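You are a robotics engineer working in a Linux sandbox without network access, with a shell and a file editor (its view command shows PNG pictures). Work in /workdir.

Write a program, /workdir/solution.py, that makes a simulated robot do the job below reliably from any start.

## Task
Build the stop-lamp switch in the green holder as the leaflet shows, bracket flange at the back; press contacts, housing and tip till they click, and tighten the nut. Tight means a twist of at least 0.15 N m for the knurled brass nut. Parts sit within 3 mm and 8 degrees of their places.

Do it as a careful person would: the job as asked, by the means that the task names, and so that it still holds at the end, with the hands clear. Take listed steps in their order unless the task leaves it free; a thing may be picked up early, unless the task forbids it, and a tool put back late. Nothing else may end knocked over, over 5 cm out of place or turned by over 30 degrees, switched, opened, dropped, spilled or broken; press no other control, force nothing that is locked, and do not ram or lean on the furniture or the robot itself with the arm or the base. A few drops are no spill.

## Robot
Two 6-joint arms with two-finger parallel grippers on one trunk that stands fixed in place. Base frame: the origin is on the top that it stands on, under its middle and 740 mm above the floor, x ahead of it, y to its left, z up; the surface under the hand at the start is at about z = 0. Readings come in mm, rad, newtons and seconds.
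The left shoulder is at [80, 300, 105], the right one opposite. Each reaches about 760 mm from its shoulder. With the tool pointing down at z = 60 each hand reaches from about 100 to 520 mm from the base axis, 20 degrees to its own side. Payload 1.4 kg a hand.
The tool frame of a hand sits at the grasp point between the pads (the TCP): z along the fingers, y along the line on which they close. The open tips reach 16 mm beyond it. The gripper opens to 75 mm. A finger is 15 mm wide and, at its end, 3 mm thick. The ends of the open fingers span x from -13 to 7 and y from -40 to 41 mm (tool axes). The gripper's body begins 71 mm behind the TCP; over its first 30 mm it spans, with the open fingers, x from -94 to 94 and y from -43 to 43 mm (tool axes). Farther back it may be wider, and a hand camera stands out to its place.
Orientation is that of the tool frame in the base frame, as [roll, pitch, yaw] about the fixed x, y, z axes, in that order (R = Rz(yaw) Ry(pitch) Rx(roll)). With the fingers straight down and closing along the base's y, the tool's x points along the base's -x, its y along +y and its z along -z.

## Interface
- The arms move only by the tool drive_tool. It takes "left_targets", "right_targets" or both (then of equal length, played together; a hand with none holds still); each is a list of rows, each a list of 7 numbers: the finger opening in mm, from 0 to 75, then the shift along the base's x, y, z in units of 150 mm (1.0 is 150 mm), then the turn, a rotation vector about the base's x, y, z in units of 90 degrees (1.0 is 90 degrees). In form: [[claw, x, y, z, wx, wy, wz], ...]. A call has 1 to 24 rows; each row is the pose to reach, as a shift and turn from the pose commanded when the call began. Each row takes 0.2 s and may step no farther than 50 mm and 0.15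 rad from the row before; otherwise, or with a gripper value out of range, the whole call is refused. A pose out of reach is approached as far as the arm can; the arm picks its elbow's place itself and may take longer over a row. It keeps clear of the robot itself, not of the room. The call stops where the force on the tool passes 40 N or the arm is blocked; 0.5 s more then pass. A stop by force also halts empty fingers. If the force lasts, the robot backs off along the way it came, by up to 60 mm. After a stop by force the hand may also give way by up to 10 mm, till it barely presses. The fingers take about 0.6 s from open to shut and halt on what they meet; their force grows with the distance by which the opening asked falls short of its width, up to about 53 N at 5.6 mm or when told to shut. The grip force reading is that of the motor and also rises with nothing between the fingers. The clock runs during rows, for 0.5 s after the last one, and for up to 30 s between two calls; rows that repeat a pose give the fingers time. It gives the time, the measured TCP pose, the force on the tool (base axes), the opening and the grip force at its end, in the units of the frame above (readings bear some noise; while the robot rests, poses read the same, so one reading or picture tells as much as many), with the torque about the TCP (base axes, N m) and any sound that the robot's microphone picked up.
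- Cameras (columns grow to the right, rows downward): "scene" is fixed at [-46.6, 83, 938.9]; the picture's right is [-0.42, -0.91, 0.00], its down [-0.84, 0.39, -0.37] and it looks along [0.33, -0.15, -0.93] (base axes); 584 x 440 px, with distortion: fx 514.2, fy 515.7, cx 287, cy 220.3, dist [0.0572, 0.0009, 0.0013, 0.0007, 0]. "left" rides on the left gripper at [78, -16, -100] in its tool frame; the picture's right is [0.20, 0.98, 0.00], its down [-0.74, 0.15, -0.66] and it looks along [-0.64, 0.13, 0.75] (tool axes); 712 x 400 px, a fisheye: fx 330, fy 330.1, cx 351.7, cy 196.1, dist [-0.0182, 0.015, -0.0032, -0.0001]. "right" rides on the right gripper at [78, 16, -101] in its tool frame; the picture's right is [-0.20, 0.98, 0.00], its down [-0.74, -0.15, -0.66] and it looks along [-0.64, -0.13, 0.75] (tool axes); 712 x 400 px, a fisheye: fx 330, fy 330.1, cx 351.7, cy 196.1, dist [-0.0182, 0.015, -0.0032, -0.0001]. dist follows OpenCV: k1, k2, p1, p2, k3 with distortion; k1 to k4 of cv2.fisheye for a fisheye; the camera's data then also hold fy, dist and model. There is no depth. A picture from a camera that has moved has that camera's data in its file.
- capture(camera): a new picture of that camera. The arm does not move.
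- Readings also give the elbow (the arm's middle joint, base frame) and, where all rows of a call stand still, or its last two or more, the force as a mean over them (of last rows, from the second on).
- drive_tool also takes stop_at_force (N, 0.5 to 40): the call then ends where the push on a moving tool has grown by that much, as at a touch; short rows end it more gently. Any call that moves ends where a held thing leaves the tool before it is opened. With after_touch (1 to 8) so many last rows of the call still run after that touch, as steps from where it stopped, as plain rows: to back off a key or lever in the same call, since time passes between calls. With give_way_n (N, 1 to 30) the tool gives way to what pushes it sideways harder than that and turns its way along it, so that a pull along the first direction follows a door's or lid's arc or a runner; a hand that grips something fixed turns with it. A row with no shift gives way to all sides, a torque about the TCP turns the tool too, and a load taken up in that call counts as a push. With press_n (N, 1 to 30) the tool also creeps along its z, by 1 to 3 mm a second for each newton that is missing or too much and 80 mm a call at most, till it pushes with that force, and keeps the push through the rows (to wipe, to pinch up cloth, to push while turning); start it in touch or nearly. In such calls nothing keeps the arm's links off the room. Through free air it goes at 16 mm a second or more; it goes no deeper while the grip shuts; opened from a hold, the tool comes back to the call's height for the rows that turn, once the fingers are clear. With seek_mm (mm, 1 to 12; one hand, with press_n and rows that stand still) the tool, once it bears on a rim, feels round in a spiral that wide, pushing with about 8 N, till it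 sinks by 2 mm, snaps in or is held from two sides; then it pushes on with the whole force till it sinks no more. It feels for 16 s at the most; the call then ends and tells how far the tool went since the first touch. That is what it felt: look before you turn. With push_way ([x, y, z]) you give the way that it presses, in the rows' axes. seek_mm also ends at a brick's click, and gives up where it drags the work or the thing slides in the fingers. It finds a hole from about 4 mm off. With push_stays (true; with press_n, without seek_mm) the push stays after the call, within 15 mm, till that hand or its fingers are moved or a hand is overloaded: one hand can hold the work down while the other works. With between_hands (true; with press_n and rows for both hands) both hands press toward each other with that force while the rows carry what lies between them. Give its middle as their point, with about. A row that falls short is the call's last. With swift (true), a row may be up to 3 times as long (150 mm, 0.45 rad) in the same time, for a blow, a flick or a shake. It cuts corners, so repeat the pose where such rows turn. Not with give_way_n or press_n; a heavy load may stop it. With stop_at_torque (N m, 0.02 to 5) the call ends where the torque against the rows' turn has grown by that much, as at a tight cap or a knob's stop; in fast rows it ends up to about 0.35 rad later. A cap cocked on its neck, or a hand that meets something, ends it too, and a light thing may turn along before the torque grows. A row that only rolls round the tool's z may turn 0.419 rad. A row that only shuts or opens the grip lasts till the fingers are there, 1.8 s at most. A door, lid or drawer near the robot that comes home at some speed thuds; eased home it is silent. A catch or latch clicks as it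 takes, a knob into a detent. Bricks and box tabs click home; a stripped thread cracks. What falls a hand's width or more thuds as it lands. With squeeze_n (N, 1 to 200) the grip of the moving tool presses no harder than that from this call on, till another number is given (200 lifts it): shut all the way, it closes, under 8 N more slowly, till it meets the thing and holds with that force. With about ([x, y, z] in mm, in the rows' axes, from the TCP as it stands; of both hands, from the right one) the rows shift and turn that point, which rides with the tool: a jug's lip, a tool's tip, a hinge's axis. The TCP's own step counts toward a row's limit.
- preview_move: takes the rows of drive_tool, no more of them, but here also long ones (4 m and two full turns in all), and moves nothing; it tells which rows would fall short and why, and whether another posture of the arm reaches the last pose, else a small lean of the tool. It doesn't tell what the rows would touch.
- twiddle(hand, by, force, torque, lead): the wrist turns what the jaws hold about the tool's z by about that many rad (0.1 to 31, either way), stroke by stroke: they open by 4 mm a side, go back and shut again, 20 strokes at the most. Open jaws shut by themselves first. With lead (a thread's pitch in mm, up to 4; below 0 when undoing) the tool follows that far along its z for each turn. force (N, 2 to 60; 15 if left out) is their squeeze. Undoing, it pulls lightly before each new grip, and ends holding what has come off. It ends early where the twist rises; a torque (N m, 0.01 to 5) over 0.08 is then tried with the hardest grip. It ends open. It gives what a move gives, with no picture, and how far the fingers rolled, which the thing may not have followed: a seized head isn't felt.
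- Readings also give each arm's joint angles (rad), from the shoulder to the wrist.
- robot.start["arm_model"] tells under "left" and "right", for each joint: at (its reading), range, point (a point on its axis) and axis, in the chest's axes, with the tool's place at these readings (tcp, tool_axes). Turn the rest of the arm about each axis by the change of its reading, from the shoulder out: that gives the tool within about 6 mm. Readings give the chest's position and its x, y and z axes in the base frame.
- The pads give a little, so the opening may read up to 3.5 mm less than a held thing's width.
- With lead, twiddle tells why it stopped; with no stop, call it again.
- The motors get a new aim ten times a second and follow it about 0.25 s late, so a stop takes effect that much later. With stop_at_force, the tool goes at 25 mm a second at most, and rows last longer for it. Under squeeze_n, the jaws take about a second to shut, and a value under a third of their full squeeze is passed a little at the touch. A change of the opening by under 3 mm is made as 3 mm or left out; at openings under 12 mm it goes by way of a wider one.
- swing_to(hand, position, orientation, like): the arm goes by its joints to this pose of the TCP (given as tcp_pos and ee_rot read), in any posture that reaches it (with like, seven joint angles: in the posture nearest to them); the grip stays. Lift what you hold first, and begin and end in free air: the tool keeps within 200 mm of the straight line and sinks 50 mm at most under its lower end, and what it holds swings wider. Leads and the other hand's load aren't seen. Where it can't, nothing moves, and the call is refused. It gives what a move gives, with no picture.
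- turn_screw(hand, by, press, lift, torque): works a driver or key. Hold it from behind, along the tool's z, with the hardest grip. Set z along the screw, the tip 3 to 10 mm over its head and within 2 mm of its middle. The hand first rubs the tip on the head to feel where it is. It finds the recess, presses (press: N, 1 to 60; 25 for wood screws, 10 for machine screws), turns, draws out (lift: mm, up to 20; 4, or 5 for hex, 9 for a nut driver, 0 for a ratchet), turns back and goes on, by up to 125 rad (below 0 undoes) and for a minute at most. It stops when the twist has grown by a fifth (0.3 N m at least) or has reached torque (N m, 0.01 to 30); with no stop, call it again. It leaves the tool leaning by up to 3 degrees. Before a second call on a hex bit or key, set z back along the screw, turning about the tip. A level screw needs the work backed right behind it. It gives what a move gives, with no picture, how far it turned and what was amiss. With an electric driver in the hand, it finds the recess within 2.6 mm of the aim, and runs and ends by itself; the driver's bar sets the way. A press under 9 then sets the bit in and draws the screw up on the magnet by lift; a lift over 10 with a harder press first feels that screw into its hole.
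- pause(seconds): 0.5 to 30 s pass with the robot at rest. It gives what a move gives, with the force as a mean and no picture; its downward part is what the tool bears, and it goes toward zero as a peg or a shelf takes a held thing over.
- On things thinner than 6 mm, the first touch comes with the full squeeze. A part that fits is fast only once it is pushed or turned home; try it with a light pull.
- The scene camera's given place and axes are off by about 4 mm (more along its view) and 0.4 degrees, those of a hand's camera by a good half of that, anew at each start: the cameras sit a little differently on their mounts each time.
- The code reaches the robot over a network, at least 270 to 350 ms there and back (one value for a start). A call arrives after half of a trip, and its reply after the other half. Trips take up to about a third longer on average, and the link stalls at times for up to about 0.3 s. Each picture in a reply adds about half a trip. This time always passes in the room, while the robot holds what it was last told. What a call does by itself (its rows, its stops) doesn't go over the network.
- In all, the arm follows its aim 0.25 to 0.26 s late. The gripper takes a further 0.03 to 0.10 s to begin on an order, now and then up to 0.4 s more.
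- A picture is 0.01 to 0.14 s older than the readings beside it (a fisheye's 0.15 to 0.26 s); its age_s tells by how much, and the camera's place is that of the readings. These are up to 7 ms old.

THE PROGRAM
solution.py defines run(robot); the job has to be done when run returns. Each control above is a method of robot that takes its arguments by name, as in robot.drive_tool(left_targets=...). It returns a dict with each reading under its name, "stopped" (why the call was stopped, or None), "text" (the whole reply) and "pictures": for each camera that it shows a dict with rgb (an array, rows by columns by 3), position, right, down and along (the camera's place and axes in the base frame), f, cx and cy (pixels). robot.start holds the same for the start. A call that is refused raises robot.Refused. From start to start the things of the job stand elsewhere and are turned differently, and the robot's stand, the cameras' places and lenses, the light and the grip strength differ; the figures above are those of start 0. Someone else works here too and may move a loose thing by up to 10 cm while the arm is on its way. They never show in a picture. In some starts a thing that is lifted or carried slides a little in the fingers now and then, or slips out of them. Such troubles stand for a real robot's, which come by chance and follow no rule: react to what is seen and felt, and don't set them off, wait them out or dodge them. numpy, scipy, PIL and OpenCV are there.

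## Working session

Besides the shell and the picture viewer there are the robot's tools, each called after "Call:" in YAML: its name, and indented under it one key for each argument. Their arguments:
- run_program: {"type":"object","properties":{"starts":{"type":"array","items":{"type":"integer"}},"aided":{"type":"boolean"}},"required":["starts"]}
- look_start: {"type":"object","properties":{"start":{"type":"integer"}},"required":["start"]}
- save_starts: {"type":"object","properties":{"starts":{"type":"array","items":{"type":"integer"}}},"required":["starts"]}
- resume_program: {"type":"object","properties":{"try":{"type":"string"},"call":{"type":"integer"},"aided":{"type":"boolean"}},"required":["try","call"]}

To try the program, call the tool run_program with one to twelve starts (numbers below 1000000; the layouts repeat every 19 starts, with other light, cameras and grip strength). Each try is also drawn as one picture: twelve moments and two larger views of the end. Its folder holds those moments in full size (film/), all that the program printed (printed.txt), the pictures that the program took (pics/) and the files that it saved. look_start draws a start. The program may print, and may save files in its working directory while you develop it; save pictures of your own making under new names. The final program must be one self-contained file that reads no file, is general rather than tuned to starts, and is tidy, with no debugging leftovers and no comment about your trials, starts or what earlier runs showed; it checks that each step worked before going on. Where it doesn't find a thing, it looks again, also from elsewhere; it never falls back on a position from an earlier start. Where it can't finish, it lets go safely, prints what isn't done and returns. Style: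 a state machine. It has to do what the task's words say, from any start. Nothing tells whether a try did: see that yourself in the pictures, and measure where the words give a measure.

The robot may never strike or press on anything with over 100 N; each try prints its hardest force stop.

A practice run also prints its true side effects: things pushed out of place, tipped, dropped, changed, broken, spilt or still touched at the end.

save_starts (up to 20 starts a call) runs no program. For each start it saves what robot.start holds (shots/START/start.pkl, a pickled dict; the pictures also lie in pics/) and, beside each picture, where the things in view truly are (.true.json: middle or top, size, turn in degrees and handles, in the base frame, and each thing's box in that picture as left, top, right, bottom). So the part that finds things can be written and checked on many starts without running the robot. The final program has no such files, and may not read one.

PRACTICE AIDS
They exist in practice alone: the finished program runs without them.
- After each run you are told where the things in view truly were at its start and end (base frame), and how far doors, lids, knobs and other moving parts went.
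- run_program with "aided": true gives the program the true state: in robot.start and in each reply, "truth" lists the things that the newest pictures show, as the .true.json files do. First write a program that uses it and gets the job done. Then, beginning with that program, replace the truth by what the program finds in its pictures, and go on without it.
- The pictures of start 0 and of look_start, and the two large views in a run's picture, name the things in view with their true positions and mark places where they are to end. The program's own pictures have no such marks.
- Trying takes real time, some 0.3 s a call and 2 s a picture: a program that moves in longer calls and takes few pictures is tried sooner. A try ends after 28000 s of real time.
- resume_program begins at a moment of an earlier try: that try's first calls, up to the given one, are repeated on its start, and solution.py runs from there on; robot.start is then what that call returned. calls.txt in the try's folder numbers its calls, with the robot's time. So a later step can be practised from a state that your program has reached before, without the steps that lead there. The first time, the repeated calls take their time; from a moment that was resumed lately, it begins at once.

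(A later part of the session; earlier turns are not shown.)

```bash
cd /workdir && cat src/d_arm.py src/e_bench.py
```

```text
# ---------------------------------------------------------------------------- arms

JOINTS = [0, 1, 3, 4, 5, 6]
FINGERS_DOWN = np.diag([-1.0, 1, -1])
POSE_WEIGHT = np.array([1, 1, 1, 150, 150, 150])


class Stopped(Exception):
    """The robot ended a move early."""


class Chain:
    """An arm's kinematics, as the robot reads them or with their errors.

    The errors are the joints' zeros, the sag of three joints, the tool's seat and the base's place.
    """

    SPREAD = np.array([0.03] + [0.035] * 5 + [0.008] * 3 + [1.0] * 3 + [0.004] * 3 + [8.0] * 2)

    def __init__(self, start, side):
        model = start["arm_model"][side]
        chest = np.array(start["chest position"], float).round()
        self.home = np.array(model["at"])[JOINTS]
        self.limits = np.array(model["range"])[JOINTS]
        self.points = np.array(model["point"])[JOINTS] + chest
        self.axes = unit(np.array(model["axis"])[JOINTS])
        self.tool = pose(model["tcp"] + chest,
                         Rotation.from_matrix(np.array(model["tool_axes"]).T).as_matrix())
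        self.errors = None

    def links(self, joints):
        """The tool's pose, and each joint's axis and a point on it."""
        rotation, shift, axes, points = np.eye(3), np.zeros(3), [], []
        for axis, point, angle in zip(self.axes, self.points, joints - self.home):
            axes.append(rotation @ axis)
            points.append(rotation @ point + shift)
            rotation = rotation @ turn(axis * angle)
            shift = points[-1] - rotation @ point
        return pose(shift, rotation) @ self.tool, np.array(axes), np.array(points)

    def plain(self, joints):
        tool, axes, points = self.links(joints)
        return tool, np.vstack([np.cross(axes, tool[:3, 3] - points).T, axes.T])

    def forward(self, joints):
        """The tool's pose and its Jacobian."""
        tool, jacobian = self.plain(joints)
        if self.errors is None:
            return tool, jacobian
        sag = np.r_[0, self.errors[6:9] * jacobian[2, 1:4] / 300, 0, 0]
        tool, jacobian = self.plain(joints + self.errors[:6] + sag)
        tool = tool @ pose(self.errors[9:12], turn(self.errors[12:15]))
        return shifted(tool, np.r_[self.errors[15:], 0]), jacobian

    def guess(self, tool):
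        """Joint angles from the arm's build, good enough to start from."""
        base, shoulder, elbow, wrist, cross, flange = self.points
        centre = np.r_[flange[:2], cross[2]]
        aim = carry(tool @ inverse(self.tool), centre) - base
        swing = heading(aim)
        local = turn(-Z * swing) @ tool[:3, :3] @ self.tool[:3, :3].T
        pitch = np.arctan2(local[0, 2], local[2, 2])
        roll, spin = -np.arcsin(np.clip(local[1, 2], -1, 1)), np.arctan2(local[1, 0], local[1, 1])
        aim = np.array([norm(aim[:2]), 0, aim[2]]) + base - shoulder - turn(Y * pitch) @ (centre - wrist)
        aim, upper, fore = aim[::2], (elbow - shoulder)[::2], (wrist - elbow)[::2]
        a, b = norm(upper), norm(fore)
        bend = np.arccos(np.clip((aim @ aim - a * a - b * b) / (2 * a * b), -1, 1))
        first = heading(upper) - heading(aim) - np.arctan2(b * np.sin(bend), a + b * np.cos(bend))
        second = bend - heading(upper) + heading(fore)
        signs = np.sign((self.axes * [Z, Y, Y, Y, X, Z]).sum(axis=1))
        return self.home + signs * [swing, first, second, wrap(pitch - first - second), roll, spin]

    def solve(self, tool, joints=None):
        """The joint angles for a tool pose, limits aside; None where there are none."""
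        joints = self.guess(tool) if joints is None else joints
        for _ in range(10):
            reached, jacobian = self.forward(joints)
            miss = gap(tool, reached) * POSE_WEIGHT
            if np.abs(miss).max() < 0.02:
                return joints
            weighted = jacobian * POSE_WEIGHT[:, None]
            step = np.linalg.solve(weighted.T @ weighted + 4 * np.eye(6), weighted.T @ miss)
            joints = joints + step * min(1, 0.4 / np.abs(step).max())
        return None

    def room(self, joints):
        """How far the joints are from their nearest limit."""
        if joints is None:
            return -1.0
        return float(min((joints - self.limits[:, 0]).min(), (self.limits[:, 1] - joints).min()))


class Arm:
    """One arm: where its hand truly is, what it was last told, and its moves."""

    FRICTION = np.array([1, 4, 2.5, 6.5, 7.5, 8]) * 1e-3
    MOST_LAG = np.array([25, 35, 40, 45, 40, 45]) * 1e-3
    JOINT_STIFFNESS = np.array([300, 420, 280, 15, 15, 15]) * 1e3
    READ_NOISE = 1.5e-3
    MARGIN = 0.04

    def __init__(self, robot, side):
        self.robot, self.side, self.reply = robot, side, robot.start
        self.sign = 1 if side == "right" else -1
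        self.told, self.true = Chain(robot.start, side), Chain(robot.start, side)
        self.true.errors = np.zeros(len(Chain.SPREAD))
        self.base = self.told.points[0]
        self.palm = palm_shape(self.sign)
        lens = np.array([[-0.2031, -0.7385, -0.643], [0.9792, -0.1533, -0.1332], [0, -0.6565, 0.7543]])
        if side == "left":
            lens = np.diag([1, -1, 1]) @ lens @ np.diag([-1, 1, 1])
        self.mount = pose([78.2, 16.2 * self.sign, -98.5], Rotation.from_matrix(lens).as_matrix())
        self.read = self.told.home.copy()
        self.command = self.read.copy()
        self.bias, self.way, self.jitter = np.zeros((3, 6))
        self.grip, self.opening = 75.0, 75.0
        self.sightings, self.sounds = [], ""

    @property
    def joints(self):
        return self.read + self.bias

    @property
    def tool(self):
        return self.true.forward(self.joints)[0]

    @property
    def force(self):
        return np.array(self.reply[self.side + "_contact_force"], float)

    @property
    def twist(self):
        """The torque about the vertical that the tool meets."""
        return float(self.reply[self.side + "_wrist_torque"][2])

    def solids(self, tool=None, opening=None):
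        tool = self.tool if tool is None else tool
        places = finger_places(self.opening if opening is None else opening)
        return [(FINGER, tool @ place) for place in places] + [(self.palm, tool)]

    def balls(self, joints):
        """Centres of balls that cover the links from the shoulder to the wrist."""
        shoulder, elbow, wrist, cross, flange = self.told.links(joints)[2][1:]
        shares = np.linspace(0, 1, 7)[:, None]
        return np.vstack([shoulder + shares * (elbow - shoulder), elbow + shares * (wrist - elbow),
                          cross, flange])

    def reach(self, tool, joints=None):
        """The joint angles that truly bring the tool to a pose, or None."""
        if joints is None and self.true.room(self.true.guess(tool)) < -0.2:
            return None
        joints = self.true.solve(tool, joints)
        return joints if self.true.room(joints) > self.MARGIN else None

    def attitude(self, point, spin, lean=0.0, tilt=0.0):
        """A tool orientation, told against the line from the arm's base to a point."""
        return (turn(Z * heading(point - self.base)) @ turn(-Y * lean) @ turn(X * tilt)
                @ turn(Z * spin) @ FINGERS_DOWN)

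    # ------------------------------------------------------------------------ seeing

    def take(self, reply):
        self.reply = reply
        self.sounds += str(reply.get("heard") or "")
        self.opening = float(reply[self.side + "_opening"])
        angles = np.array(reply[self.side + "_joint angles"], float)[JOINTS]
        tool = pose(reply[self.side + "_tcp_pos"],
                    Rotation.from_euler("xyz", reply[self.side + "_ee_rot"]).as_matrix())
        solved = self.told.solve(tool, angles)
        self.read = angles if solved is None else (angles + solved) / 2
        return reply

    def look(self):
        """A picture from the hand's camera, placed by the calibrated readings."""
        view = View(self.robot.capture(camera=self.side)["pictures"][self.side])
        view.arm, view.joints = self, self.read.copy()
        view.pose = self.tool @ self.mount
        view.hand = self.solids(inverse(self.mount))[:2] + [(CARRIAGE, inverse(self.mount))]
        return view

    def fit_mount(self, views):
        """Finds the camera's seat on the hand from the fingers in (view, opening) pairs."""
        def settle(start):
            place, score = start, 0
            for view, opening in views:
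                view.pose, view.hand = place, []
                fingers = [(FINGER, at) for at in finger_places(opening)]
                fit = fit_camera(view, fingers, stiffness(3, 0.003), prior=self.mount)
                place, score = fit.pose, score + fit.agreement
            return score / len(views), place

        starts = [shifted(self.mount, [0, y, z]) for y in (-4, -2, 0, 2, 4) for z in (-4.5, -1.5, 1.5, 4.5)]
        score, self.mount = max(map(settle, starts), key=lambda result: result[0])
        return score

    def calibrate(self):
        """Fits the chain's errors to all sightings of the fixtures."""
        for robust in (np.inf, 60, 25, 25):
            normal = np.diag(1 / Chain.SPREAD ** 2)
            pull = -normal @ self.true.errors
            for joints, camera, information in self.sightings:
                tool, jacobian = self.true.forward(joints)
                lever = np.eye(6)
                lever[:3, 3:] = np.cross(np.eye(3), camera[:3, 3] - tool[:3, 3]).T
                slopes = lever @ np.c_[jacobian, jacobian[:, 1:4] * jacobian[2, 1:4] / 300,
                                       np.kron(np.eye(2), tool[:3, :3]), np.eye(6)[:, :2]]
                play = slopes[:, :6] * self.READ_NOISE
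                weight = np.linalg.inv(np.linalg.inv(information + stiffness(50, 1)) + play @ play.T
                                       + np.linalg.inv(stiffness(0.15, 0.0005)))
                miss = gap(camera, tool @ self.mount)
                weight = weight / (1 + miss @ weight @ miss / robust)
                normal, pull = normal + slopes.T @ weight @ slopes, pull + slopes.T @ weight @ miss
            self.true.errors = self.true.errors + np.linalg.solve(normal, pull)
        self.bias = np.zeros(6)

    def learn(self, view, information):
        """Takes the hand's pose from a view whose camera was fitted to the fixtures."""
        if all(np.abs(view.joints - sighting[0]).max() > 0.1 for sighting in self.sightings):
            self.sightings.append((view.joints, view.pose, information))
            self.calibrate()
        joints = self.true.solve(view.pose @ inverse(self.mount), self.joints)
        if joints is not None and np.array_equal(view.joints, self.read):
            self.bias = joints - self.read

    # ------------------------------------------------------------------------ moving

    def rows(self, commands):
        origin = self.told.plain(self.command)[0]
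        steps = [gap(self.told.plain(command)[0], origin) for command in commands]
        return [[float(v) for v in (self.grip, *step[:3] / 150, *step[3:] / (np.pi / 2))] for step in steps]

    def send(self, commands, **options):
        """Plays joint commands as rows; raises Stopped if the robot ends the move early."""
        low, high = self.told.limits[:, 0] + 0.004, self.told.limits[:, 1] - 0.004
        commands = [np.clip(command, low, high) for command in commands]
        for first in range(0, len(commands), 22):
            batch = commands[first:first + 22]
            reply = self.take(self.robot.drive_tool(**{self.side + "_targets": self.rows(batch)}, **options))
            trace(self, batch)  # dev
            self.command = batch[-1]
            if reply["stopped"]:
                self.forget_command()
                raise Stopped(reply["stopped"])

    def forget_command(self):
        self.command, self.way, self.jitter = self.read.copy(), np.zeros(6), np.zeros(6)

    def spread(self, commands, pace):
        """Fills in rows between the commands, so that no row is longer than pace."""
        rows, last = [], self.command
        for command in commands:
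            moves = np.array([self.told.plain(last + share * (command - last))[1] @ (command - last)
                              for share in (0, 0.5, 1)])
            count = int(np.ceil(max(np.linalg.norm(moves[:, :3], axis=1).max() / pace,
                                    np.linalg.norm(moves[:, 3:], axis=1).max() / 0.13,
                                    np.abs(command - last)[:3].max() / 0.1, 1e-3)))
            rows += [last + (command - last) * (i + 1) / count for i in range(count)]
            last = command
        return rows

    def travel(self, waypoints, pace=36):
        """Goes through joint waypoints in free air."""
        self.bias, self.jitter = np.zeros((2, 6))
        for a, b in zip([self.command] + waypoints, waypoints):
            self.way = np.where(np.abs(b - a) > 2 * self.FRICTION, np.sign(b - a), self.way)
        rows = self.spread(waypoints, pace)
        self.send(rows + [rows[-1]])
        if (np.abs(self.command - self.read) > self.MOST_LAG).any():
            note("anchor", self.side, ((self.command - self.read) * 1e3).round(1), self.reply["text"][-300:])  # dev
            self.forget_command()

    def line(self, tool, stride):
        """Joint waypoints along the straight line to a pose, as far as it is within reach."""
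        waypoints = [self.joints - self.jitter]
        origin = self.true.forward(waypoints[0])[0]
        step = gap(tool, origin)
        count = int(np.ceil(max(norm(step[:3]) / stride, norm(step[3:]) / 0.1, 1e-3)))
        for index in range(count):
            joints = self.true.solve(nudged(origin, step * (index + 1) / count), waypoints[-1])
            if self.true.room(joints) < 0:
                break
            waypoints.append(joints)
        return waypoints

    def glide(self, tool, trust=0.6, stride=4):
        """Goes straight to a pose near by, leading each joint across its friction where it turns.

        The arm jitters round its aim, so the next move makes up for only a share of the miss.
        """
        waypoints = self.line(tool, stride)
        rows, lead, mark = [], self.command - waypoints[0], waypoints[0]
        for joints in waypoints[1:]:
            moved = ((joints - mark) * self.way > 0) | (np.abs(joints - mark) > 0.2 * self.FRICTION)
            way = np.where(moved, np.sign(joints - mark), self.way)
            lead = lead + (way - self.way) * self.FRICTION
            self.way, mark = way, np.where(moved, joints, mark)
            rows.append(mark + lead)
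        if rows:
            rows = self.spread(rows, 45)
            self.send(rows + [rows[-1]])
            self.jitter = (1 - trust) * (self.joints - mark)

    def miss(self, tool, point):
        """How far a point that rides with the tool is from where a tool pose would put it."""
        return carry(tool, point) - carry(self.tool, point)

    def settle(self, tool, tolerance=0.7):
        """Goes to a pose again and again till the fingertips rest close to it; gives their miss."""
        held_up = 0
        for trust in (0.7, 0.5, 0.5, 0.4, 0.4, 0.4):
            miss = self.miss(tool, TIP * Z)
            held_up = held_up + 1 if miss[2] < -1.6 else 0
            if held_up > 2 or (norm(miss) < tolerance and norm(gap(tool, self.tool)[3:]) < 0.025):
                break
            self.glide(tool, trust)
            tolerance += 0.04
        return norm(self.miss(tool, TIP * Z))

    def load(self, force):
        """How far the command must lead the joints for the tool to push with a force."""
        return self.true.forward(self.joints)[1][:3].T @ force / self.JOINT_STIFFNESS

    def set_grip(self, opening, **options):
        self.grip = float(np.clip(opening, 0, 75))
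        self.send([self.command] * 3, **options)


# ---------------------------------------------------------------------------- the bench

class Floor:
    """Where the cameras have seen bare table, and how high whatever covers the rest may be."""

    CELL = 4
    CORNER = np.array([-120, -640])

    def __init__(self):
        self.free = np.zeros((210, 320), bool)
        self.cells = np.dstack([*np.indices(self.free.shape)]) * self.CELL + self.CORNER
        self.heights = np.zeros(self.free.shape, np.float32)

    def carve(self, view):
        points = np.dstack([self.cells, np.zeros(self.free.shape)])
        pixels = view.project(points)
        rays = unit(points - view.eye)
        bare = sample(cv2.erode(view.tint("table"), np.ones((3, 3))), pixels) > 0.6
        self.free |= bare & view.shows(pixels) & (rays[..., 2] < -0.45) & (rays @ view.pose[:3, 2] > 0.3)

    def outline(self, shape, place, grow):
        """The cells under a shape."""
        mask = np.zeros(self.free.shape, np.uint8)
        for corners in shape.corners:
            hull = cv2.convexHull(np.float32(carry(place, corners)[:, :2] - self.CORNER)[:, ::-1] / self.CELL)
            cv2.fillConvexPoly(mask, hull.round().astype(np.int32), 1)
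        return cv2.distanceTransform(1 - mask, cv2.DIST_L2, 3) <= grow / self.CELL

    def explain(self, shape, place):
        top = min(60, carry(place, np.vstack(shape.corners))[:, 2].max())
        self.free |= self.outline(shape, place, 7 + 0.25 * top)

    def update(self, behind):
        """Large covered patches are the leaflets, leaning back from x = behind on, or the wall."""
        covered = cv2.morphologyEx(np.uint8(~self.free), cv2.MORPH_OPEN, np.ones((3, 3), np.uint8))
        large = cv2.morphologyEx(covered, cv2.MORPH_OPEN, np.ones((15, 15), np.uint8)) > 0
        large = (cv2.dilate(np.uint8(large), np.ones((7, 7), np.uint8)) & covered) > 0
        leaning = large & (self.cells[..., 0] > behind)
        run = np.zeros(self.free.shape)
        for row in range(1, len(run)):
            run[row] = (run[row - 1] + self.CELL) * leaning[row]
        beside = cv2.dilate(np.uint8(self.free & (self.cells[..., 0] > 170)), np.ones((131, 1), np.uint8))
        wall = (np.cumsum(beside, axis=1) == 0) & (self.cells[..., 1] < -440)
        self.small = (covered > 0) & ~large
        self.heights = np.where(wall, 600, np.maximum(run * 1.45, 36 * self.small).clip(0, 270))
        self.beyond = cv2.erode(np.uint8(large), np.ones((7, 7), np.uint8)) > 0
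        self.levels = np.r_[5:45:10, 50:300:15]
        self.gaps = np.array([cv2.distanceTransform(np.uint8(self.heights < level), cv2.DIST_L2, 5)
                              for level in self.levels]) * self.CELL - self.CELL / 2

    def cell(self, points):
        row, column = ((np.asarray(points)[..., :2] - self.CORNER) / self.CELL).round().astype(int).T
        return row.clip(0, self.free.shape[0] - 1), column.clip(0, self.free.shape[1] - 1)

    def distance(self, points):
        """About how far the points are from the things that no model explains."""
        aside = self.gaps[(slice(None), *self.cell(points))]
        above = points[:, 2] - self.levels[:, None] - 5
        return np.where(aside > 0, np.hypot(aside, above.clip(0)), above).min(axis=0)


class Bench:
    """The two arms, all that is known to stand on the table, and safe ways between it."""

    def __init__(self, robot):
        self.robot = robot
        self.right, self.left = Arm(robot, "right"), Arm(robot, "left")
        self.floor = Floor()
        self.things = {"mast": (MAST, pose())}
        for arm in (self.right, self.left):
            self.things[arm.side + " foot"] = (FOOT, pose([*arm.base[:2], 0]))
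        self.held, self.shunned = {}, []
        self.ceiling = 55

    @property
    def holder(self):
        return self.things["holder"][1]

    def other(self, arm):
        return self.left if arm is self.right else self.right

    def put(self, name, shape, place):
        self.things[name] = (shape, place)

    def loads(self):
        return [(self.held[arm.side][0], arm.tool @ self.held[arm.side][1])
                for arm in (self.right, self.left) if arm.side in self.held]

    def look(self, arm):
        view = arm.look()
        view.other_hands = self.other(arm).solids()
        return view

    def look_from_above(self):
        view = View(self.robot.capture(camera="scene")["pictures"]["scene"])
        view.other_hands = self.right.solids() + self.left.solids()
        return view

    def support(self, point):
        """The height of the fixtures' top, or of the table, under a point."""
        top, foot = np.array([[point[0], point[1], 40.0]]), np.array([point[0], point[1], 0.0])
        shares = [shape.first_hits(carry(inverse(place), top), carry(inverse(place), foot), 0)[0]
                  for shape, place in self.fixtures()]
        return 40 * (1 - min([1] + shares))

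    def fixtures(self):
        return [self.things[name] for name in ("holder", "rack", "stand") if name in self.things]

    def near(self, point, radius, skip=()):
        """The things that come within about a radius of a point."""
        found = []
        for name, (shape, place) in self.things.items():
            local = (point - place[:3, 3]) @ place[:3, :3]
            if name not in skip and norm(local - local.clip(shape.low, shape.high)) < radius:
                found.append((shape, place))
        return found

    def distance(self, points, skip=(), limit=60):
        """The least distance of some points from the known things."""
        middle = points.mean(axis=0)
        radius = np.linalg.norm(points - middle, axis=1).max()
        return min([limit] + [shape.distance(carry(inverse(place), points)).min()
                              for shape, place in self.near(middle, radius + limit, skip)])

    def room(self, points, skip=(), limit=60):
        """The least distance of some points from all that stands on the table."""
        return min(self.distance(points, skip, limit), self.floor.distance(points).min())

    def finger_gap(self, tool, opening, skip=(), things=None):
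        """How far the fingers keep from the table and the known things, finely measured."""
        fingers = [tool @ place for place in finger_places(opening)]
        points = np.vstack([carry(place, FINGER_SKIN) for place in fingers])
        least = min(8, points[:, 2].min()) if things is None else 8
        for shape, place in self.near(tool[:3, 3], 75 + opening / 2, skip) if things is None else things:
            local = carry(inverse(place), points)
            local = local[((local > shape.low - 8) & (local < shape.high + 8)).all(axis=1)]
            apart = shape.distance(local).min() if len(local) else 8
            if apart < least + 3 and shape not in (MAST, FOOT):
                skin = shape.skin(2)
                skin = skin[((skin > local.min(axis=0) - 8) & (skin < local.max(axis=0) + 8)).all(axis=1)] if len(local) else skin
                apart = min([apart] + [FINGER.distance(carry(inverse(finger) @ place, skin)).min(initial=8) for finger in fingers])
            least = min(least, apart)
        return float(least)

    def body_gap(self, arm, joints, skip=()):
        """How far the palm, the camera and the links keep from the table and the things."""
        palm = carry(arm.true.forward(joints)[0], arm.palm.skin(18))
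        balls = arm.balls(joints)[3:]
        return float(min(palm[:, 2].min(), self.room(palm, skip),
                         self.room(balls, (arm.side + " foot",), 100) - LINK_RADIUS))

    def arm_gap(self, arm, joints, other_joints=None):
        """How far one arm keeps from the other, less the distance that the robot itself wants."""
        other = self.other(arm)
        other_joints = other.joints if other_joints is None else other_joints
        gaps = [cKDTree(other.balls(other_joints)).query(arm.balls(joints))[0].min() - 2 * LINK_RADIUS]
        for a, p, b, q in ((arm, joints, other, other_joints), (other, other_joints, arm, joints)):
            hand = np.vstack([carry(place, shape.skin(18)) for shape, place in a.solids(a.true.forward(p)[0])])
            gaps.append(cKDTree(b.balls(q)).query(hand)[0].min() - LINK_RADIUS)
            tool = b.true.forward(q)[0]
            if a is arm and np.linalg.norm(hand - tool[:3, 3], axis=1).min() < 220:
                gaps += [shape.distance(carry(inverse(place), hand)).min() for shape, place in b.solids(tool)]
        return float(min(gaps)) - 12

    def clearance(self, arm, joints):
        """How far an arm in a posture, with its load, keeps from everything."""
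        tool = arm.true.forward(joints)[0]
        solids = arm.solids(tool, max(arm.opening, arm.grip))[:2]
        if arm.side in self.held:
            shape, seat = self.held[arm.side]
            solids.append((shape, tool @ seat))
        points = np.vstack([carry(place, shape.skin(7)) for shape, place in solids])
        return min(points[:, 2].min() - self.ceiling, self.room(points), self.body_gap(arm, joints),
                   self.arm_gap(arm, joints))

    def raised(self, arm, joints, rise, inward=0):
        """A posture with the hand higher and nearer the arm's base, leaning if it has to."""
        tool = arm.true.forward(joints)[0]
        radial = unit((tool[:3, 3] - arm.base) * [1, 1, 0])
        for lean in np.arange(0, 60, 4) * DEG:
            aim = nudged(tool, np.r_[rise * Z - inward * radial, np.cross(radial, Z) * lean])
            result = arm.true.solve(aim, joints)
            if arm.true.room(result) > 0.02:
                return result
        return None

    def path_clear(self, arm, waypoints, margin):
        """Whether the way keeps the margin; near its ends, as much of it as they have."""
        postures = [waypoints[0]]
        for a, b in zip(waypoints, waypoints[1:]):
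            count = int(np.abs((b - a) * [450, 400, 350, 250, 200, 130]).max() / 14) + 1
            postures += [a + (b - a) * (i + 1) / count for i in range(count)]
        ends = [self.clearance(arm, joints) for joints in (postures[0], postures[-1])]
        count = len(postures) - 1
        for index in sorted(range(1, count), key=lambda i: -(i & -i)):
            needed = min(margin, ends[0] + 2 * index - 3, ends[1] + 2 * (count - index) - 3)
            if self.clearance(arm, postures[index]) < needed:
                return False
        return True

    def route(self, arm, goal, margin=14, start=None):
        """Joint waypoints from where the arm is to a posture, over and round the things."""
        start = arm.joints if start is None else start
        if self.path_clear(arm, [start, goal], margin):
            return [goal]
        heights = [arm.true.forward(joints)[0][2, 3] for joints in (start, goal)]
        for inward, level in itertools.product((0, 60, 130), (70, 100, 130, 165, 210)):
            vias = []
            for joints, height in zip((start, goal), heights):
                top = self.raised(arm, joints, max(level - height, 0))
                radius = norm((arm.true.forward(joints)[0][:3, 3] - arm.base)[:2])
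                pull = min(inward, radius - 200)
                vias.append([top, self.raised(arm, top, 0, pull)] if pull > 0 and top is not None else [top])
            path = vias[0] + vias[1][::-1] + [goal]
            if all(joints is not None for joints in path) and self.path_clear(arm, [start] + path, margin):
                return path
        return None

    def go(self, arm, goal, margin=14):
        """Takes an arm to a posture, after the other arm has made room if it must."""
        path = None if self.arm_gap(arm, goal) < 5 else self.route(arm, goal, margin)
        other = self.other(arm)
        if path is None and np.abs(other.joints - self.parking(other)).max() > 0.15:
            aside = self.route(other, self.parking(other), 8)
            if aside is not None:
                other.travel(aside)
                path = self.route(arm, goal, margin)
        if path is None:
            path = self.route(arm, goal, 4)
        if path is not None:
            arm.travel(path)
        return path is not None

    def parking(self, arm):
        point = arm.base * [1, 1, 0] + [190, 70 * (arm is self.left), 125]
        return arm.reach(pose(point, arm.attitude(point, 0)))

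    def outlook(self, arm, target, distance, spin=0.0, tilt=0.0, lean=0.0, sight=(0, -0.25, 1)):
        """A free posture in which the camera sees a point in the given direction of its own."""
        for farther in (0, 20, 45, 80):
            for extra in np.arange(0, 50, 4) * DEG:
                rotation = arm.attitude(target, spin, lean + extra, tilt)
                eye = target - (distance + farther) * rotation @ arm.mount[:3, :3] @ unit(sight)
                joints = arm.reach(pose(eye - rotation @ arm.mount[:3, 3], rotation))
                if joints is not None:
                    if self.clearance(arm, joints) > 16:
                        return joints
                    break
        return None
```

```bash
cd /workdir && cat src/f_find.py src/h_setup.py; cat exp/devtail.py; cat dev.py | head -80
```

```text
# ---------------------------------------------------------------------------- finding things

def lying_flat(shift, yaw):
    """Firmness of a pose that may slide and turn on the table."""
    return stiffness([shift, shift, 0.05], [0.001, 0.001, yaw])


def blobs(view, tint, height, smallest, largest):
    """Places of the patches of a colour whose area, in mm^2 at that height, is in a range."""
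    mask = np.uint8(view.tint(tint) > 0.5)
    _, _, stats, centres = cv2.connectedComponentsWithStats(mask)
    found = []
    for area, pixel in zip(stats[1:, 4], centres[1:]):
        if area >= 3 and view.ray(pixel)[2] < -0.35:
            point = view.at_height(pixel, height)
            if smallest <= area * (norm(point - view.eye) / view.focal[0]) ** 2 <= largest:
                found.append(point)
    return found


def holder_candidates(view):
    """Poses of the holder that the scene picture allows, the likeliest first."""
    fits = []
    for point in blobs(view, "green", 20, 400, 4500):
        if not 120 < point[0] < 520 or abs(point[1]) > 450:
            continue
        place = pose(point * [1, 1, 0])
        pixel = view.project(place[:3, 3])
        search = Search(view, pixel, 12, span_in(view, HOLDER, place))
        tries = [(*search.peak(search.edge_scores(HOLDER, place @ spun(Z, yaw))), yaw)
                 for yaw in np.arange(-45, 46, 5) * DEG]
        score, shift, yaw = max(tries, key=lambda t: t[0])
        start = pose(view.at_height(pixel + shift, 0), turn(Z * yaw))
        fit = fit_thing([view], HOLDER, start, lying_flat(5, 0.1), reaches=NARROW)
        fits.append((score + fit.agreement, fit.pose))
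    return sorted(fits, key=lambda f: -f[0])


def register(bench, view, names=("holder", "rack", "stand"), rough=False):
    """Fits a hand camera's pose to the fixtures in its picture; False if they don't show."""
    others = [thing for name, thing in bench.things.items() if name not in names] + bench.loads()
    fixtures = [bench.things[name] for name in names if name in bench.things]
    counts = [len(view.seen_edges(*thing, others)[0]) * (norm(thing[1][:3, 3] - view.eye) < 330)
              for thing in fixtures]
    if sum(counts) < 70 and not rough:
        return False
    clearest = fixtures[int(np.argmax(counts))]
    fixtures = [thing for thing, count in zip(fixtures, counts) if count or rough]
    prior, fits = view.pose, []
    for depth, radius in ((0, 56), (-7, 56), (7, 56)) if rough else ((0, 0), (0, 16), (-3, 16), (3, 16)):
        view.pose = shifted(prior, depth * unit(clearest[1][:3, 3] - prior[:3, 3]))
        if radius:
            aim_camera(view, *clearest, radius, np.arange(-8, 9, 2) * DEG if rough else (0,))
        firmness = stiffness(12, 0.06) if rough else stiffness(2, 0.01)
        fits.append(fit_camera(view, fixtures, firmness, others, prior=None if rough else prior))
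        if fits[-1].agreement > 0.78:
            break
    fit = max(fits, key=lambda f: f.agreement)
    view.registered = fit.agreement > 0.55 and fit.count > 70
    view.pose = fit.pose if view.registered else prior
    if fit.agreement < 0.72 or norm(gap(fit.pose, prior)[:3]) > 2.2: note("register", view.arm.side, len(fits), round(fit.agreement, 2), fit.count, show(gap(fit.pose, prior)))  # dev
    if view.registered:
        view.arm.learn(view, fit.information)
    return view.registered


def colour_of(bench, view, kind, name):
    """Where a picture has the kind's colour, where it is open, and where known things have it too."""
    known = [thing for key, thing in bench.things.items() if key != name]
    opened = np.float32(1 - (cv2.dilate(view.mask(view.hands()), np.ones((7, 7), np.uint8)) | view.blind))
    alike = view.mask(known, tint=kind.tint) | view.mask([t for t in known if t[0].tints[0] is None])
    if kind.tint == "white":
        alike |= view.mask(known, tint="grey")
    alike = np.float32(cv2.dilate(alike, np.ones((3, 3), np.uint8)))
    return view.tint(kind.tint) * opened * (1 - alike), opened, alike


def seeds(bench, view, kind, name):
    """Places, at the height of the kind's middle, where a picture shows a patch that may be it."""
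    colour = colour_of(bench, view, kind, name)[0]
    mask = cv2.morphologyEx(np.uint8(colour > 0.45), cv2.MORPH_CLOSE, np.ones((3, 3), np.uint8))
    _, _, stats, centres = cv2.connectedComponentsWithStats(mask)
    height, found = carry(kind.rests[0], kind.centre)[2], []
    for area, pixel in zip(stats[1:, 4], centres[1:]):
        if area < 6 or view.ray(pixel)[2] > -0.5:
            continue
        point = view.at_height(pixel, height)
        share = area / (view.scale_at(point) * kind.size) ** 2
        near = -30 < point[0] < bench.holder[0, 3] + 230 and -420 < point[1] - bench.holder[1, 3] < 350
        if 0.035 < share < 1.6 and near and not bench.floor.beyond[bench.floor.cell(point)]:
            found.append(point)
    return found


def view_merit(view, kind, point):
    """How well a picture shows a thing at a place: large, from above and uncovered."""
    ring = point + kind.size / 2 * np.array([[0, 0, 0], [1, 0, 0], [-1, 0, 0], [0, 1, 0], [0, -1, 0]])
    free = view.shows(view.project(ring), 6) & ~view.hidden(ring, (), 2)
    steep = -unit(point - view.eye)[2]
    return view.scale_at(point) * free[0] * free.mean() ** 3 * min(1, 1.4 * steep) ** 2


class Finder:
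    """Tries poses of one thing on the part of a picture around a point."""

    def __init__(self, bench, view, kind, name, point, radius):
        self.bench, self.view, self.kind, self.name = bench, view, kind, name
        self.pixel, scale = view.project(point), view.scale_at(point)
        self.search = Search(view, self.pixel, radius * scale + 2, 0.75 * kind.size * scale + 12)
        colour, opened, self.alike = colour_of(bench, view, kind, name)
        self.colour, self.opened = self.search.cut(colour), self.search.cut(opened * (1 - self.alike))
        self.others = bench.near(point, 90, skip=(name,))

    def fill(self, place):
        return self.search.fill_scores(self.kind.shape, place, self.kind.tint, self.colour, self.opened)

    def slide(self, place):
        """The best score of a pose slid over its level, and that pose."""
        score, shift = self.search.peak(self.search.edge_scores(self.kind.shape, place) + 0.6 * self.fill(place))
        middle = carry(place, self.kind.centre)
        return score, shifted(place, self.view.at_height(self.view.project(middle) + shift, middle[2]) - middle)

    def judge(self, place, tilt=2 * DEG):
        """Fits a pose to the edges; its score from 0 to 1 and the fitted pose."""
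        firmness = stiffness([3, 3, 0.7], [tilt, tilt, 0.15 if self.kind.fold else 0.03 + 0.1 * abs(place[2, 0])])
        fit = fit_thing([self.view], self.kind.shape, place, firmness, self.others, (4, 3, 2.2, 1.6, 1.6))
        shift = np.round(self.view.project(carry(fit.pose, self.kind.centre)) - self.pixel).astype(int)
        shift = shift.clip(-self.search.radius, self.search.radius)
        middle = carry(fit.pose, self.kind.centre)
        centred = shifted(fit.pose, self.view.at_height(self.view.project(middle) - shift, middle[2]) - middle)
        fill = self.fill(centred)[shift[1] + self.search.radius, shift[0] + self.search.radius]
        outline = self.view.mask([(self.kind.shape, fit.pose)])
        share = 0.45 * (1 - (outline * self.alike).sum() / (outline.sum() + 1))
        return float((0.55 * fit.agreement * min(1, fit.count / 25) + share * fill) / (0.6 + 0.89 * share)), fit.pose

    def best(self, rests, levels=None, leaning=False):
        """The best of all turns of some rests, on the table or on a fixture, or leaning on something."""
        tries = []
        for rest in rests:
            height = carry(rest, self.kind.centre)[2]
            for level in self.levels(height) if levels is None else levels:
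                foot = self.view.at_height(self.pixel, level + height) - height * Z
                tries += [self.slide(pose(foot, turn(Z * yaw)) @ rest) for yaw in self.kind.yaws(rest)]
        tries.sort(key=lambda t: -t[0])
        judged = sorted((self.judge(place) for _, place in tries[:4]), key=lambda t: -t[0])
        score, place = judged[0]
        if leaning and score > 0.2 and self.bench.distance(carry(place, self.kind.corners), (self.name,)) < 5:
            for value, leaned in (self.judge(self.lean(start)) for _, start in judged):
                if value > max(score, judged[0][0] + 0.08):
                    score, place = value, leaned
        return score, place

    def lean(self, place):
        """The best pose with any tilt, moved along the line of sight till it touches something."""
        kind, view = self.kind, self.view
        firmness = stiffness([2.5, 2.5, 0.7], [0.2, 0.2, 0.15], pivot=place[:3, :3] @ kind.centre)
        place = hunt([view], kind, place, firmness, self.others).pose
        ray = unit(carry(place, kind.centre) - view.eye)
        for _ in range(4):
            skin = carry(place, kind.shape.skin(3))
            place = shifted(place, ray * min(skin[:, 2].min(), self.bench.distance(skin, (self.name,)) + 0.3))
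        return place

    def levels(self, height):
        levels = {0.0}
        for level in (0, 8, 20):
            top = self.bench.support(self.view.at_height(self.pixel, level + height))
            if abs(top - level) < 7:
                levels.add(round(top, 1))
        return levels


def homes(bench, kind):
    """Poses on the fixtures that are made for a kind of part."""
    rack, stand = (bench.things.get(name, (None, None))[1] for name in ("rack", "stand"))
    places = {"contact": [(rack, (0, y, 6)) for y in (-42, -4, 4, 42)],
              "plunger": [(rack, (0, y, 14.9)) for y in (-37.3, 37.3)],
              "washer": [(stand, (0, -32.3, 17))] + [(stand, (0, y, 4.9)) for y in (-12, -4, 4, 11)],
              "bracket": [(stand, (0, 31.6, 28))]}
    return [shifted(fixture, fixture[:3, :3] @ point) for key, entries in places.items() if KINDS[key] is kind
            for fixture, point in entries if fixture is not None]


def clusters(bench, views, kind, name):
    """One point for each place where the pictures show the kind's colour."""
    points = [(view_merit(view, kind, point), point) for view in views for point in seeds(bench, view, kind, name)]
    kept = []
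    for merit, point in sorted(points, key=lambda p: -p[0]):
        if merit > 0.3 and all(norm(point - other) > 4 + 0.25 * kind.size for other in kept):
            kept.append(point)
    return kept


def sighting(bench, views, kind, name, point, rests, levels=None, leaning=False):
    """The thing's best pose near a point, scored in the two pictures that show it best."""
    ranked = sorted(views, key=lambda view: -view_merit(view, kind, point))[:2]
    ranked = [view for view in ranked if view_merit(view, kind, point) > 0.3]
    if not ranked:
        return 0.0, None
    score, place = Finder(bench, ranked[0], kind, name, point, 3 + 0.25 * kind.size).best(rests, levels, leaning)
    if len(ranked) > 1 and score > 0.25:
        finder = Finder(bench, ranked[1], kind, name, carry(place, kind.centre), 2.5)
        score = 0.6 * score + 0.4 * finder.judge(finder.slide(place)[1])[0]
    return score, place


def candidates(bench, views, kind, name, rests, levels=None):
    return [sighting(bench, views, kind, name, point, rests, levels) for point in clusters(bench, views, kind, name)]


def locate_fixture(bench, views, name):
    """The pose of the rack or the stand that best fits all pictures of it, or None."""
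    kind, fits = KINDS[name], []
    for score, place in sorted(candidates(bench, views, kind, name, [pose()], [0.0]), key=lambda f: -f[0])[:4]:
        if score > 0.5:
            place = pose(place[:3, 3] * [1, 1, 0], turn(Z * heading(place[:3, 0])))
            near = [view for view in views if view.registered and view_merit(view, kind, place[:3, 3]) > 0.4]
            if near:
                clearest = max(near, key=lambda view: view_merit(view, kind, place[:3, 3]))
                place = Finder(bench, clearest, kind, name, carry(place, kind.centre), 9).slide(place)[1]
                fits.append(fit_thing(near, kind.shape, place, lying_flat(4, 0.05), bench.near(place[:3, 3], 150)))
    note("fixture", name, [(round(f.agreement, 2), f.count, show_pose(bench, f.pose)) for f in fits])  # dev
    fit = max(fits, key=lambda f: f.agreement, default=None)
    return fit.pose if fit is not None and fit.agreement > 0.45 else None


def locate(bench, views, kind, name, rests):
    """The (score, pose) pairs that the pictures offer for a part, the best first."""
    twins = [place[:3, 3] for key, (shape, place) in bench.things.items() if key != name and shape is kind.shape]

    def ranked(found):
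        return sorted((f for f in found if f[0] > 0 and all(norm(f[1][:3, 3] - twin) > 8 for twin in twins)),
                      key=lambda f: -f[0])

    found = ranked(sighting(bench, views, kind, name, carry(home, kind.centre), [pose()], [home[2, 3]])
                   for home in homes(bench, kind))
    if not found or found[0][0] < 0.62:
        found = ranked(found + candidates(bench, views, kind, name, rests))
    note("locate", name, len(found), [(round(s, 2), show_pose(bench, p)) for s, p in found[:3]])  # dev
    return found


# ---------------------------------------------------------------------------- looking about

class Trouble(Exception):
    """A step could not be done."""


CALIBRATION_LOOKS = [(255, 0, 0, 0, 0), (230, 50, 0, 0, 0.3), (200, 95, 0, 0, 0), (205, 20, 20, 5, -0.4),
                     (205, -45, 0, 0, -0.3), (200, -95, 0, 0, 0), (205, -20, -18, 5, 0.4), (200, 0, 0, 22, 0)]


def fit_mounts(bench):
    """Draws both hands back and finds their cameras' seats from the open and the narrow fingers."""
    for arm in (bench.right, bench.left):
        views = [(View(bench.robot.start["pictures"][arm.side]), arm.opening)]
        arm.grip = 14.0
        arm.travel([bench.parking(arm)])
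        views.append((arm.look(), arm.opening))
        score = arm.fit_mount(views)
        note(arm.side, "mount", round(score, 2), arm.mount[:3, 3].round(2))  # dev


def calibrate(bench, arm):
    """Looks at the holder from many postures to learn the arm's errors; gives the pictures."""
    views = []
    for distance, spin, tilt, lean, aside in CALIBRATION_LOOKS:
        goal = bench.outlook(arm, carry(bench.holder, 15 * Z), distance, spin * DEG * arm.sign,
                             tilt * DEG, lean * DEG, (aside, -0.22, 1))
        if goal is not None and bench.go(arm, goal):
            view = bench.look(arm)
            if (len(arm.sightings) > 3 and register(bench, view)) or register(bench, view, rough=True):
                views.append(view)
    return views


def look_at(bench, arm, target, distance=225, spins=(0, 50, -50, 100)):
    """A picture of a place on the table, or None if the hand can't get a view of it."""
    for spin in spins:
        goal = bench.outlook(arm, target, distance, spin * DEG * arm.sign, sight=(0, -0.17, 1))
        if goal is not None and bench.go(arm, goal):
            view = bench.look(arm)
            register(bench, view)
            return view
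    return None


def sweep(bench, arm, shift=0):
    """Yields pictures of the arm's half of the table."""
    for index, y in enumerate((-270, -140, -10) if arm is bench.right else (120, 250)):
        for x in (130, 260, 390)[::1 if index % 2 == 0 else -1]:
            target = np.array([x + shift, bench.holder[1, 3] + y - shift, 0])
            target[0] = max(target[0], arm.base[0] + np.sqrt(max(0, 160 ** 2 - (target[1] - arm.base[1]) ** 2)))
            spins = (60, 100, 0, -60) if x < 200 else (0, 50, -50, 100)
            view = look_at(bench, arm, target, spins=spins[::-1] if shift else spins)
            if view is not None:
                yield view


def look_round(bench, point, distance):
    """Yields pictures of a place from two sides, taken by the hand that is better placed for it."""
    arms = sorted((bench.right, bench.left), key=lambda arm: norm(point - arm.base) - 90 * arm.sign)
    for spins in ((45, 80, 15, 120), (-45, -80, -15, -120)):
        for arm in arms:
            view = look_at(bench, arm, point, distance, spins)
            if view is not None:
                yield view
                break


def inspect(bench, kind, name, place):
    """Looks closely at what may be a part, however it lies; its score and its pose."""
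    point = carry(place, kind.centre)
    views = list(look_round(bench, point, 185))
    found = [sighting(bench, views, kind, name, point, kind.rests, leaning=True)]
    found += [sighting(bench, views, kind, name, carry(home, kind.centre), [pose()], [home[2, 3]])
              for home in homes(bench, kind) if norm(carry(home, kind.centre) - point) < 15]
    score, place = max(found, key=lambda f: f[0])
    note("inspect", name, round(score, 2), place is not None and show_pose(bench, place))  # dev
    if place is not None: snap(Dev.job, views, [(kind.shape, place)])  # dev
    return score, place


def search(bench, kind, name, point):
    """Looks for a part round a point, then all over the table; its pose, or None."""
    right, left = bench.right, bench.left
    right.grip = left.grip = 14.0
    beside = [] if point is None else [point * [1, 1, 0] + way for way in (0 * X, 70 * X, -70 * X, 70 * Y, -70 * Y)]
    rounds = [look_round(bench, spot, 250) for spot in beside]
    sweeps = [sweep(bench, arm, shift) for shift in (0, 50) for arm in (right, left)]
    inspected = []
    for view in itertools.chain(*rounds[:3], *sweeps[:2], *rounds[3:], *sweeps[2:]):
        for score, place in locate(bench, [view], kind, name, kind.rests)[:3]:
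            centre = carry(place, kind.centre)
            if score > 0.42 and all(norm(centre - other) > 10 or score > old + 0.1 for other, old in inspected):
                inspected.append((centre, score))
                score, place = inspect(bench, kind, name, place)
                if score > 0.6:
                    return place
    return None


# ---- development tail (not part of the final program)
import pickle, os, sys, time, io, traceback
np.set_printoptions(precision=2, suppress=True, linewidth=200)
_log = None
class Dev: moves = []; calls = 0; n = 0; state = ""; job = None; stop = None; ck = 0; snaps = True; truth = None
def note(*a):
    global _log
    if _log is None: _log = open(Dev.logname if hasattr(Dev, "logname") else "log.txt", "a")
    if Dev.moves: m, Dev.moves = Dev.moves, []; note("moves", " ".join(m))
    _log.write(f"[{Dev.calls}] " + " ".join(str(x) for x in a) + "\n"); _log.flush()
def moved(place, part, force):
    Dev.moves.append("%.0f:%.1f,%.1f,%.1f" % (place[2, 3], *(part[:3, 3] - place[:3, 3])) + ("(%.0fN)" % force[2] if abs(force[2]) > 3 else ""))
def show(g): return "(" + " ".join("%.1f" % v for v in g[:3]) + " | " + " ".join("%.1f" % v for v in g[3:] / DEG) + ")"
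def show_pose(bench, p):
    q = inverse(bench.holder) @ p
    return "<%.1f %.1f %.1f t%.0f y%.0f>" % (*q[:3, 3], np.arccos(np.clip(q[2, 2], -1, 1)) / DEG, heading(q[:3, 0]) / DEG)
def show_hold(bench, h):
    t = h.tool
    return "{%s %s c%.1f lean%.0f cl%.0f w%.0f o%.0f d%.1f tip%s}" % (h.arm.side, show_pose(bench, h.place), h.cost, np.arccos(min(1, -t[2, 2])) / DEG, heading(t[:3, 1]) / DEG, h.grip.width, h.opening, h.drop, carry(h.grip.pose, TIP * Z).round(1))
def overlay(view, things, centre, half, size=300, others=()):
    sc = size / (2 * half); c = view.project(centre); x0, y0 = c - half
    M = np.array([[sc, 0, -x0 * sc], [0, sc, -y0 * sc]])
    o = cv2.warpAffine(view.rgb[..., ::-1], M, (size, size), flags=cv2.INTER_CUBIC); raw = o.copy()
    for s, t in things:
        p, _ = view.seen_edges(s, t, others)
        for u in view.project(carry(t, p)) @ M[:, :2].T + M[:, 2]: cv2.circle(o, (int(u[0] * 8), int(u[1] * 8)), 7, (0, 0, 255), -1, cv2.LINE_AA, 3)
    return np.vstack([raw, o])
def view_data(v):
    return dict(rgb=v.rgb, f=v.focal[0], fy=v.focal[1], cx=v.middle[0], cy=v.middle[1], dist=v.dist, model="fisheye" if v.fisheye else "x",
                position=v.pose[:3, 3], right=v.pose[:3, 0], down=v.pose[:3, 1], along=v.pose[:3, 2])
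def snap(job, views, things):
    if not Dev.snaps: return
    os.makedirs("snap", exist_ok=True); shape, place = things[0]
    c = carry(place, np.vstack(shape.corners)); mid = (c.min(0) + c.max(0)) / 2; r = max(14, 0.75 * norm(np.ptp(c, axis=0)))
    others = [t for t in job.bench.near(mid, 90) if t[0] is not shape or norm(t[1][:3, 3] - place[:3, 3]) > 8]
    name = "snap/%04d_%s_%s" % (Dev.calls, job.step.name.replace(" ", ""), Dev.state)
    cv2.imwrite(name + ".jpg", np.hstack([overlay(v, things, mid, r * v.scale_at(mid), others=others) for v in views]), [1, 90])
    dump(dict(views=views, things=dict(job.bench.things), part=things[0], held=dict(job.bench.held)), name + ".pkl")
def _registry():
    g = globals(); reg = {}
    for k, v in list(g.items()):
        if isinstance(v, Shape) or (isinstance(v, type) and v.__module__ == Shape.__module__): reg[k] = v
    for k, K in KINDS.items():
        reg["kind " + k] = K; reg.setdefault("shape " + k, K.shape)
    for s in STEPS: reg["step " + s.name] = s
    return reg
class _P(pickle.Pickler):
    def __init__(s, f, arms=True): super().__init__(f); s.ids = {id(v): k for k, v in reversed(_registry().items())}; s.arms = arms
    def persistent_id(s, o):
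        if isinstance(o, Proxy): return "robot"
        if isinstance(o, Arm) and not s.arms: return "none"
        if isinstance(o, View): return ("view", view_data(o), {k: v for k, v in o.__dict__.items() if k not in ("tints", "rgb", "blind")})
        return s.ids.get(id(o))
class _U(pickle.Unpickler):
    def persistent_load(s, k):
        if k == "robot": return s.robot
        if k == "none": return None
        if isinstance(k, tuple):
            v = View(k[1]); v.__dict__.update(k[2]); return v
        return s.reg[k]
def dump(o, path, arms=False):
    with open(path, "wb") as f: _P(f, arms).dump(o)
def load(path, robot=None):
    u = _U(open(path, "rb")); u.robot = robot; u.reg = _registry(); return u.load()
def trace(arm, batch):
    with open("trace.pkl", "ab") as f: pickle.dump(dict(call=Dev.calls, side=arm.side, state=Dev.state, before=arm.command, batch=np.array(batch), read=arm.read, way=arm.way, reply={k: v for k, v in arm.reply.items() if k != "pictures"}), f)
class Done(BaseException): pass
def checkpoint(job, state):
    Dev.state = state.__name__; Dev.job = job
    name = job.todo[0].name.replace(" ", "") if job.todo else "end"
    if Dev.state in ("find", "insert", "recover", "finish", "survey", "put_down", "tighten", "audit", "let_fall"): note("==", Dev.state, name, "t=%.0f cpu=%.0f" % (job.bench.right.reply["t"], time.process_time()))
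    if Dev.snaps and Dev.state not in ("run_down", "tick_off", "next_part", "release"):
        os.makedirs("ck", exist_ok=True)
        dump(dict(job=job, state=Dev.state, calls=Dev.calls), "ck/%04d_%s_%s.pkl" % (Dev.calls, name, Dev.state), True)
    if Dev.stop and Dev.stop(name, Dev.state): raise Done()
class Proxy:
    def __init__(s, robot): s.r, s.start, s.Refused = robot, robot.start, robot.Refused
    def __getattr__(s, k):
        f = getattr(s.r, k)
        def call(**kw):
            Dev.calls += 1
            r = f(**kw)
            if r.get("stopped"): note("STOPPED", k, r["stopped"])
            extra = {a: b for a, b in r.items() if not a.startswith(("left_", "right_", "chest", "right joints", "left joints")) and a not in ("t", "text", "pictures", "stopped", "truth", "taken")}
            if extra: note("EXTRA", k, extra)
            return r
        return call
def run(robot):
    cfg = {}; os.makedirs("ck", exist_ok=True)
    exec(open("/workdir/exp/cfg.py").read(), globals(), cfg)
    Dev.stop = cfg.get("stop"); p = Proxy(robot)
    try:
        if "arm_model" not in robot.start or robot.start["t"] > 0:
            d = load(cfg["resume"], p); job = d["job"]; Dev.calls = d["calls"]
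            if "hook" in cfg: cfg["hook"](job)
            for a in (job.bench.right, job.bench.left): a.__dict__.setdefault("sounds", "")
            job.run(getattr(job, cfg.get("state") or d["state"]))
        else:
            Job(p).run()
    except Done: pass
    except Exception:
        note(traceback.format_exc()); print(traceback.format_exc()[-900:])
import glob,pickle,json,sys,time
for f in sorted(glob.glob('/workdir/src/*.py'))+['/workdir/exp/devtail.py']: exec(compile(open(f).read(),f,'exec'))
from tools import grid
Dev.logname='/dev/stdout';Dev.snaps=False
def note(*a): print(*a)
def truth(n):
    T={}
    for f in glob.glob(f'/workdir/shots/{n%19}/pics/*.true.json'):
        for t in json.load(open(f))['things']: T[t['name'].split()[-1] if 'switch plunger' not in t['name'] else 'x']=t
    return T
def trace(*a): pass
def traces(path):
    f=open(path,'rb');L=[]
    while True:
        try: L.append(pickle.load(f))
        except EOFError: return L
def plot(series,w=1200,h=190,step=5):
    im=np.full((h,w,3),255,np.uint8);lo=min(np.min(s) for s,_ in series);hi=max(np.max(s) for s,_ in series)
    Y=lambda v:h-6-(v-lo)/(hi-lo+1e-9)*(h-12)
    for g in np.arange(np.ceil(lo/step)*step,hi,step): cv2.line(im,(0,int(Y(g))),(w,int(Y(g))),(200,200,200) if g else (120,120,120),1)
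    for s,c in series:
        P=np.int32(np.c_[np.linspace(6,w-6,len(s)),Y(np.array(s))]*8);cv2.polylines(im,[P],False,c,1,cv2.LINE_AA,3)
        for p in P: cv2.circle(im,tuple(map(int,p)),14,c,-1,cv2.LINE_AA,3)
    im[-1]=0;return im
def bundle(make, p0, obs, free_pose=(0.6,0.01), it=6, reaches=(3,2.5,2,1.6,1.6,1.6), sd=1.0):
    """obs: list of (views, place, others); fits params of make(params)->Shape (same point count not needed)."""
    p=np.array(p0,float); places=[o[1] for o in obs]
    for reach in reaches:
        S=make(p); rows=[];rhs=[];n=len(p);N=n+6*len(obs)
        D=[]
        for k in range(n):
            q=p.copy();q[k]+=0.01;D.append(make(q))
        ag=[]
        for j,(views,_,others) in enumerate(obs):
            T=places[j]
            for v in views:
                eye=carry(inverse(T),v.eye);P,Tn=S.edges(eye)
                dP=[]
                for Sk in D:
                    Pk=Sk.edges(eye)[0]
                    if len(Pk)!=len(P): Pk=Pk[cKDTree(Pk).query(P)[1]];dd=(Pk-P)/0.01;dd[np.linalg.norm(dd,axis=1)>2]=0
                    else: dd=(Pk-P)/0.01
                    dP.append(dd)
                keep=~S.hides(P,eye)&v.shows(v.project(carry(T,P)))&~v.hidden(carry(T,P),others)
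                if keep.sum()<4: continue
                w,off,wt,sl,cl=edge_terms(v,T,P[keep],Tn[keep],reach)
                R=np.zeros((len(w),N))
                for k in range(n): R[:,k]=((dP[k][keep]@T[:3,:3].T)*sl).sum(1)
                R[:,n+6*j:n+6*j+6]=np.c_[sl,np.cross(w-T[:3,3],sl)]
                s=np.sqrt(wt)/0.6;rows.append(R*s[:,None]);rhs.append(off*s);ag.append(np.mean(cl*(np.abs(off)<.8)))
        A=np.vstack(rows);b=np.concatenate(rhs);H=A.T@A;g=A.T@b
        H[:n,:n]+=np.eye(n)/sd**2;g[:n]-=(p-p0)/sd**2
        for j in range(len(obs)):
            F=free_pose if isinstance(free_pose,np.ndarray) else stiffness(*free_pose);s=slice(n+6*j,n+6*j+6);H[s,s]+=F;g[s]-=F@gap(places[j],obs[j][1])
        x=np.linalg.solve(H,g);p=p+x[:n];places=[nudged(T,x[n+6*j:n+6*j+6]) for j,T in enumerate(places)]
    print('params',p.round(2),'\n    sd',np.sqrt(np.diag(np.linalg.inv(H))[:n]).round(2),'agree %.2f'%np.mean(ag))
    return p,places
```

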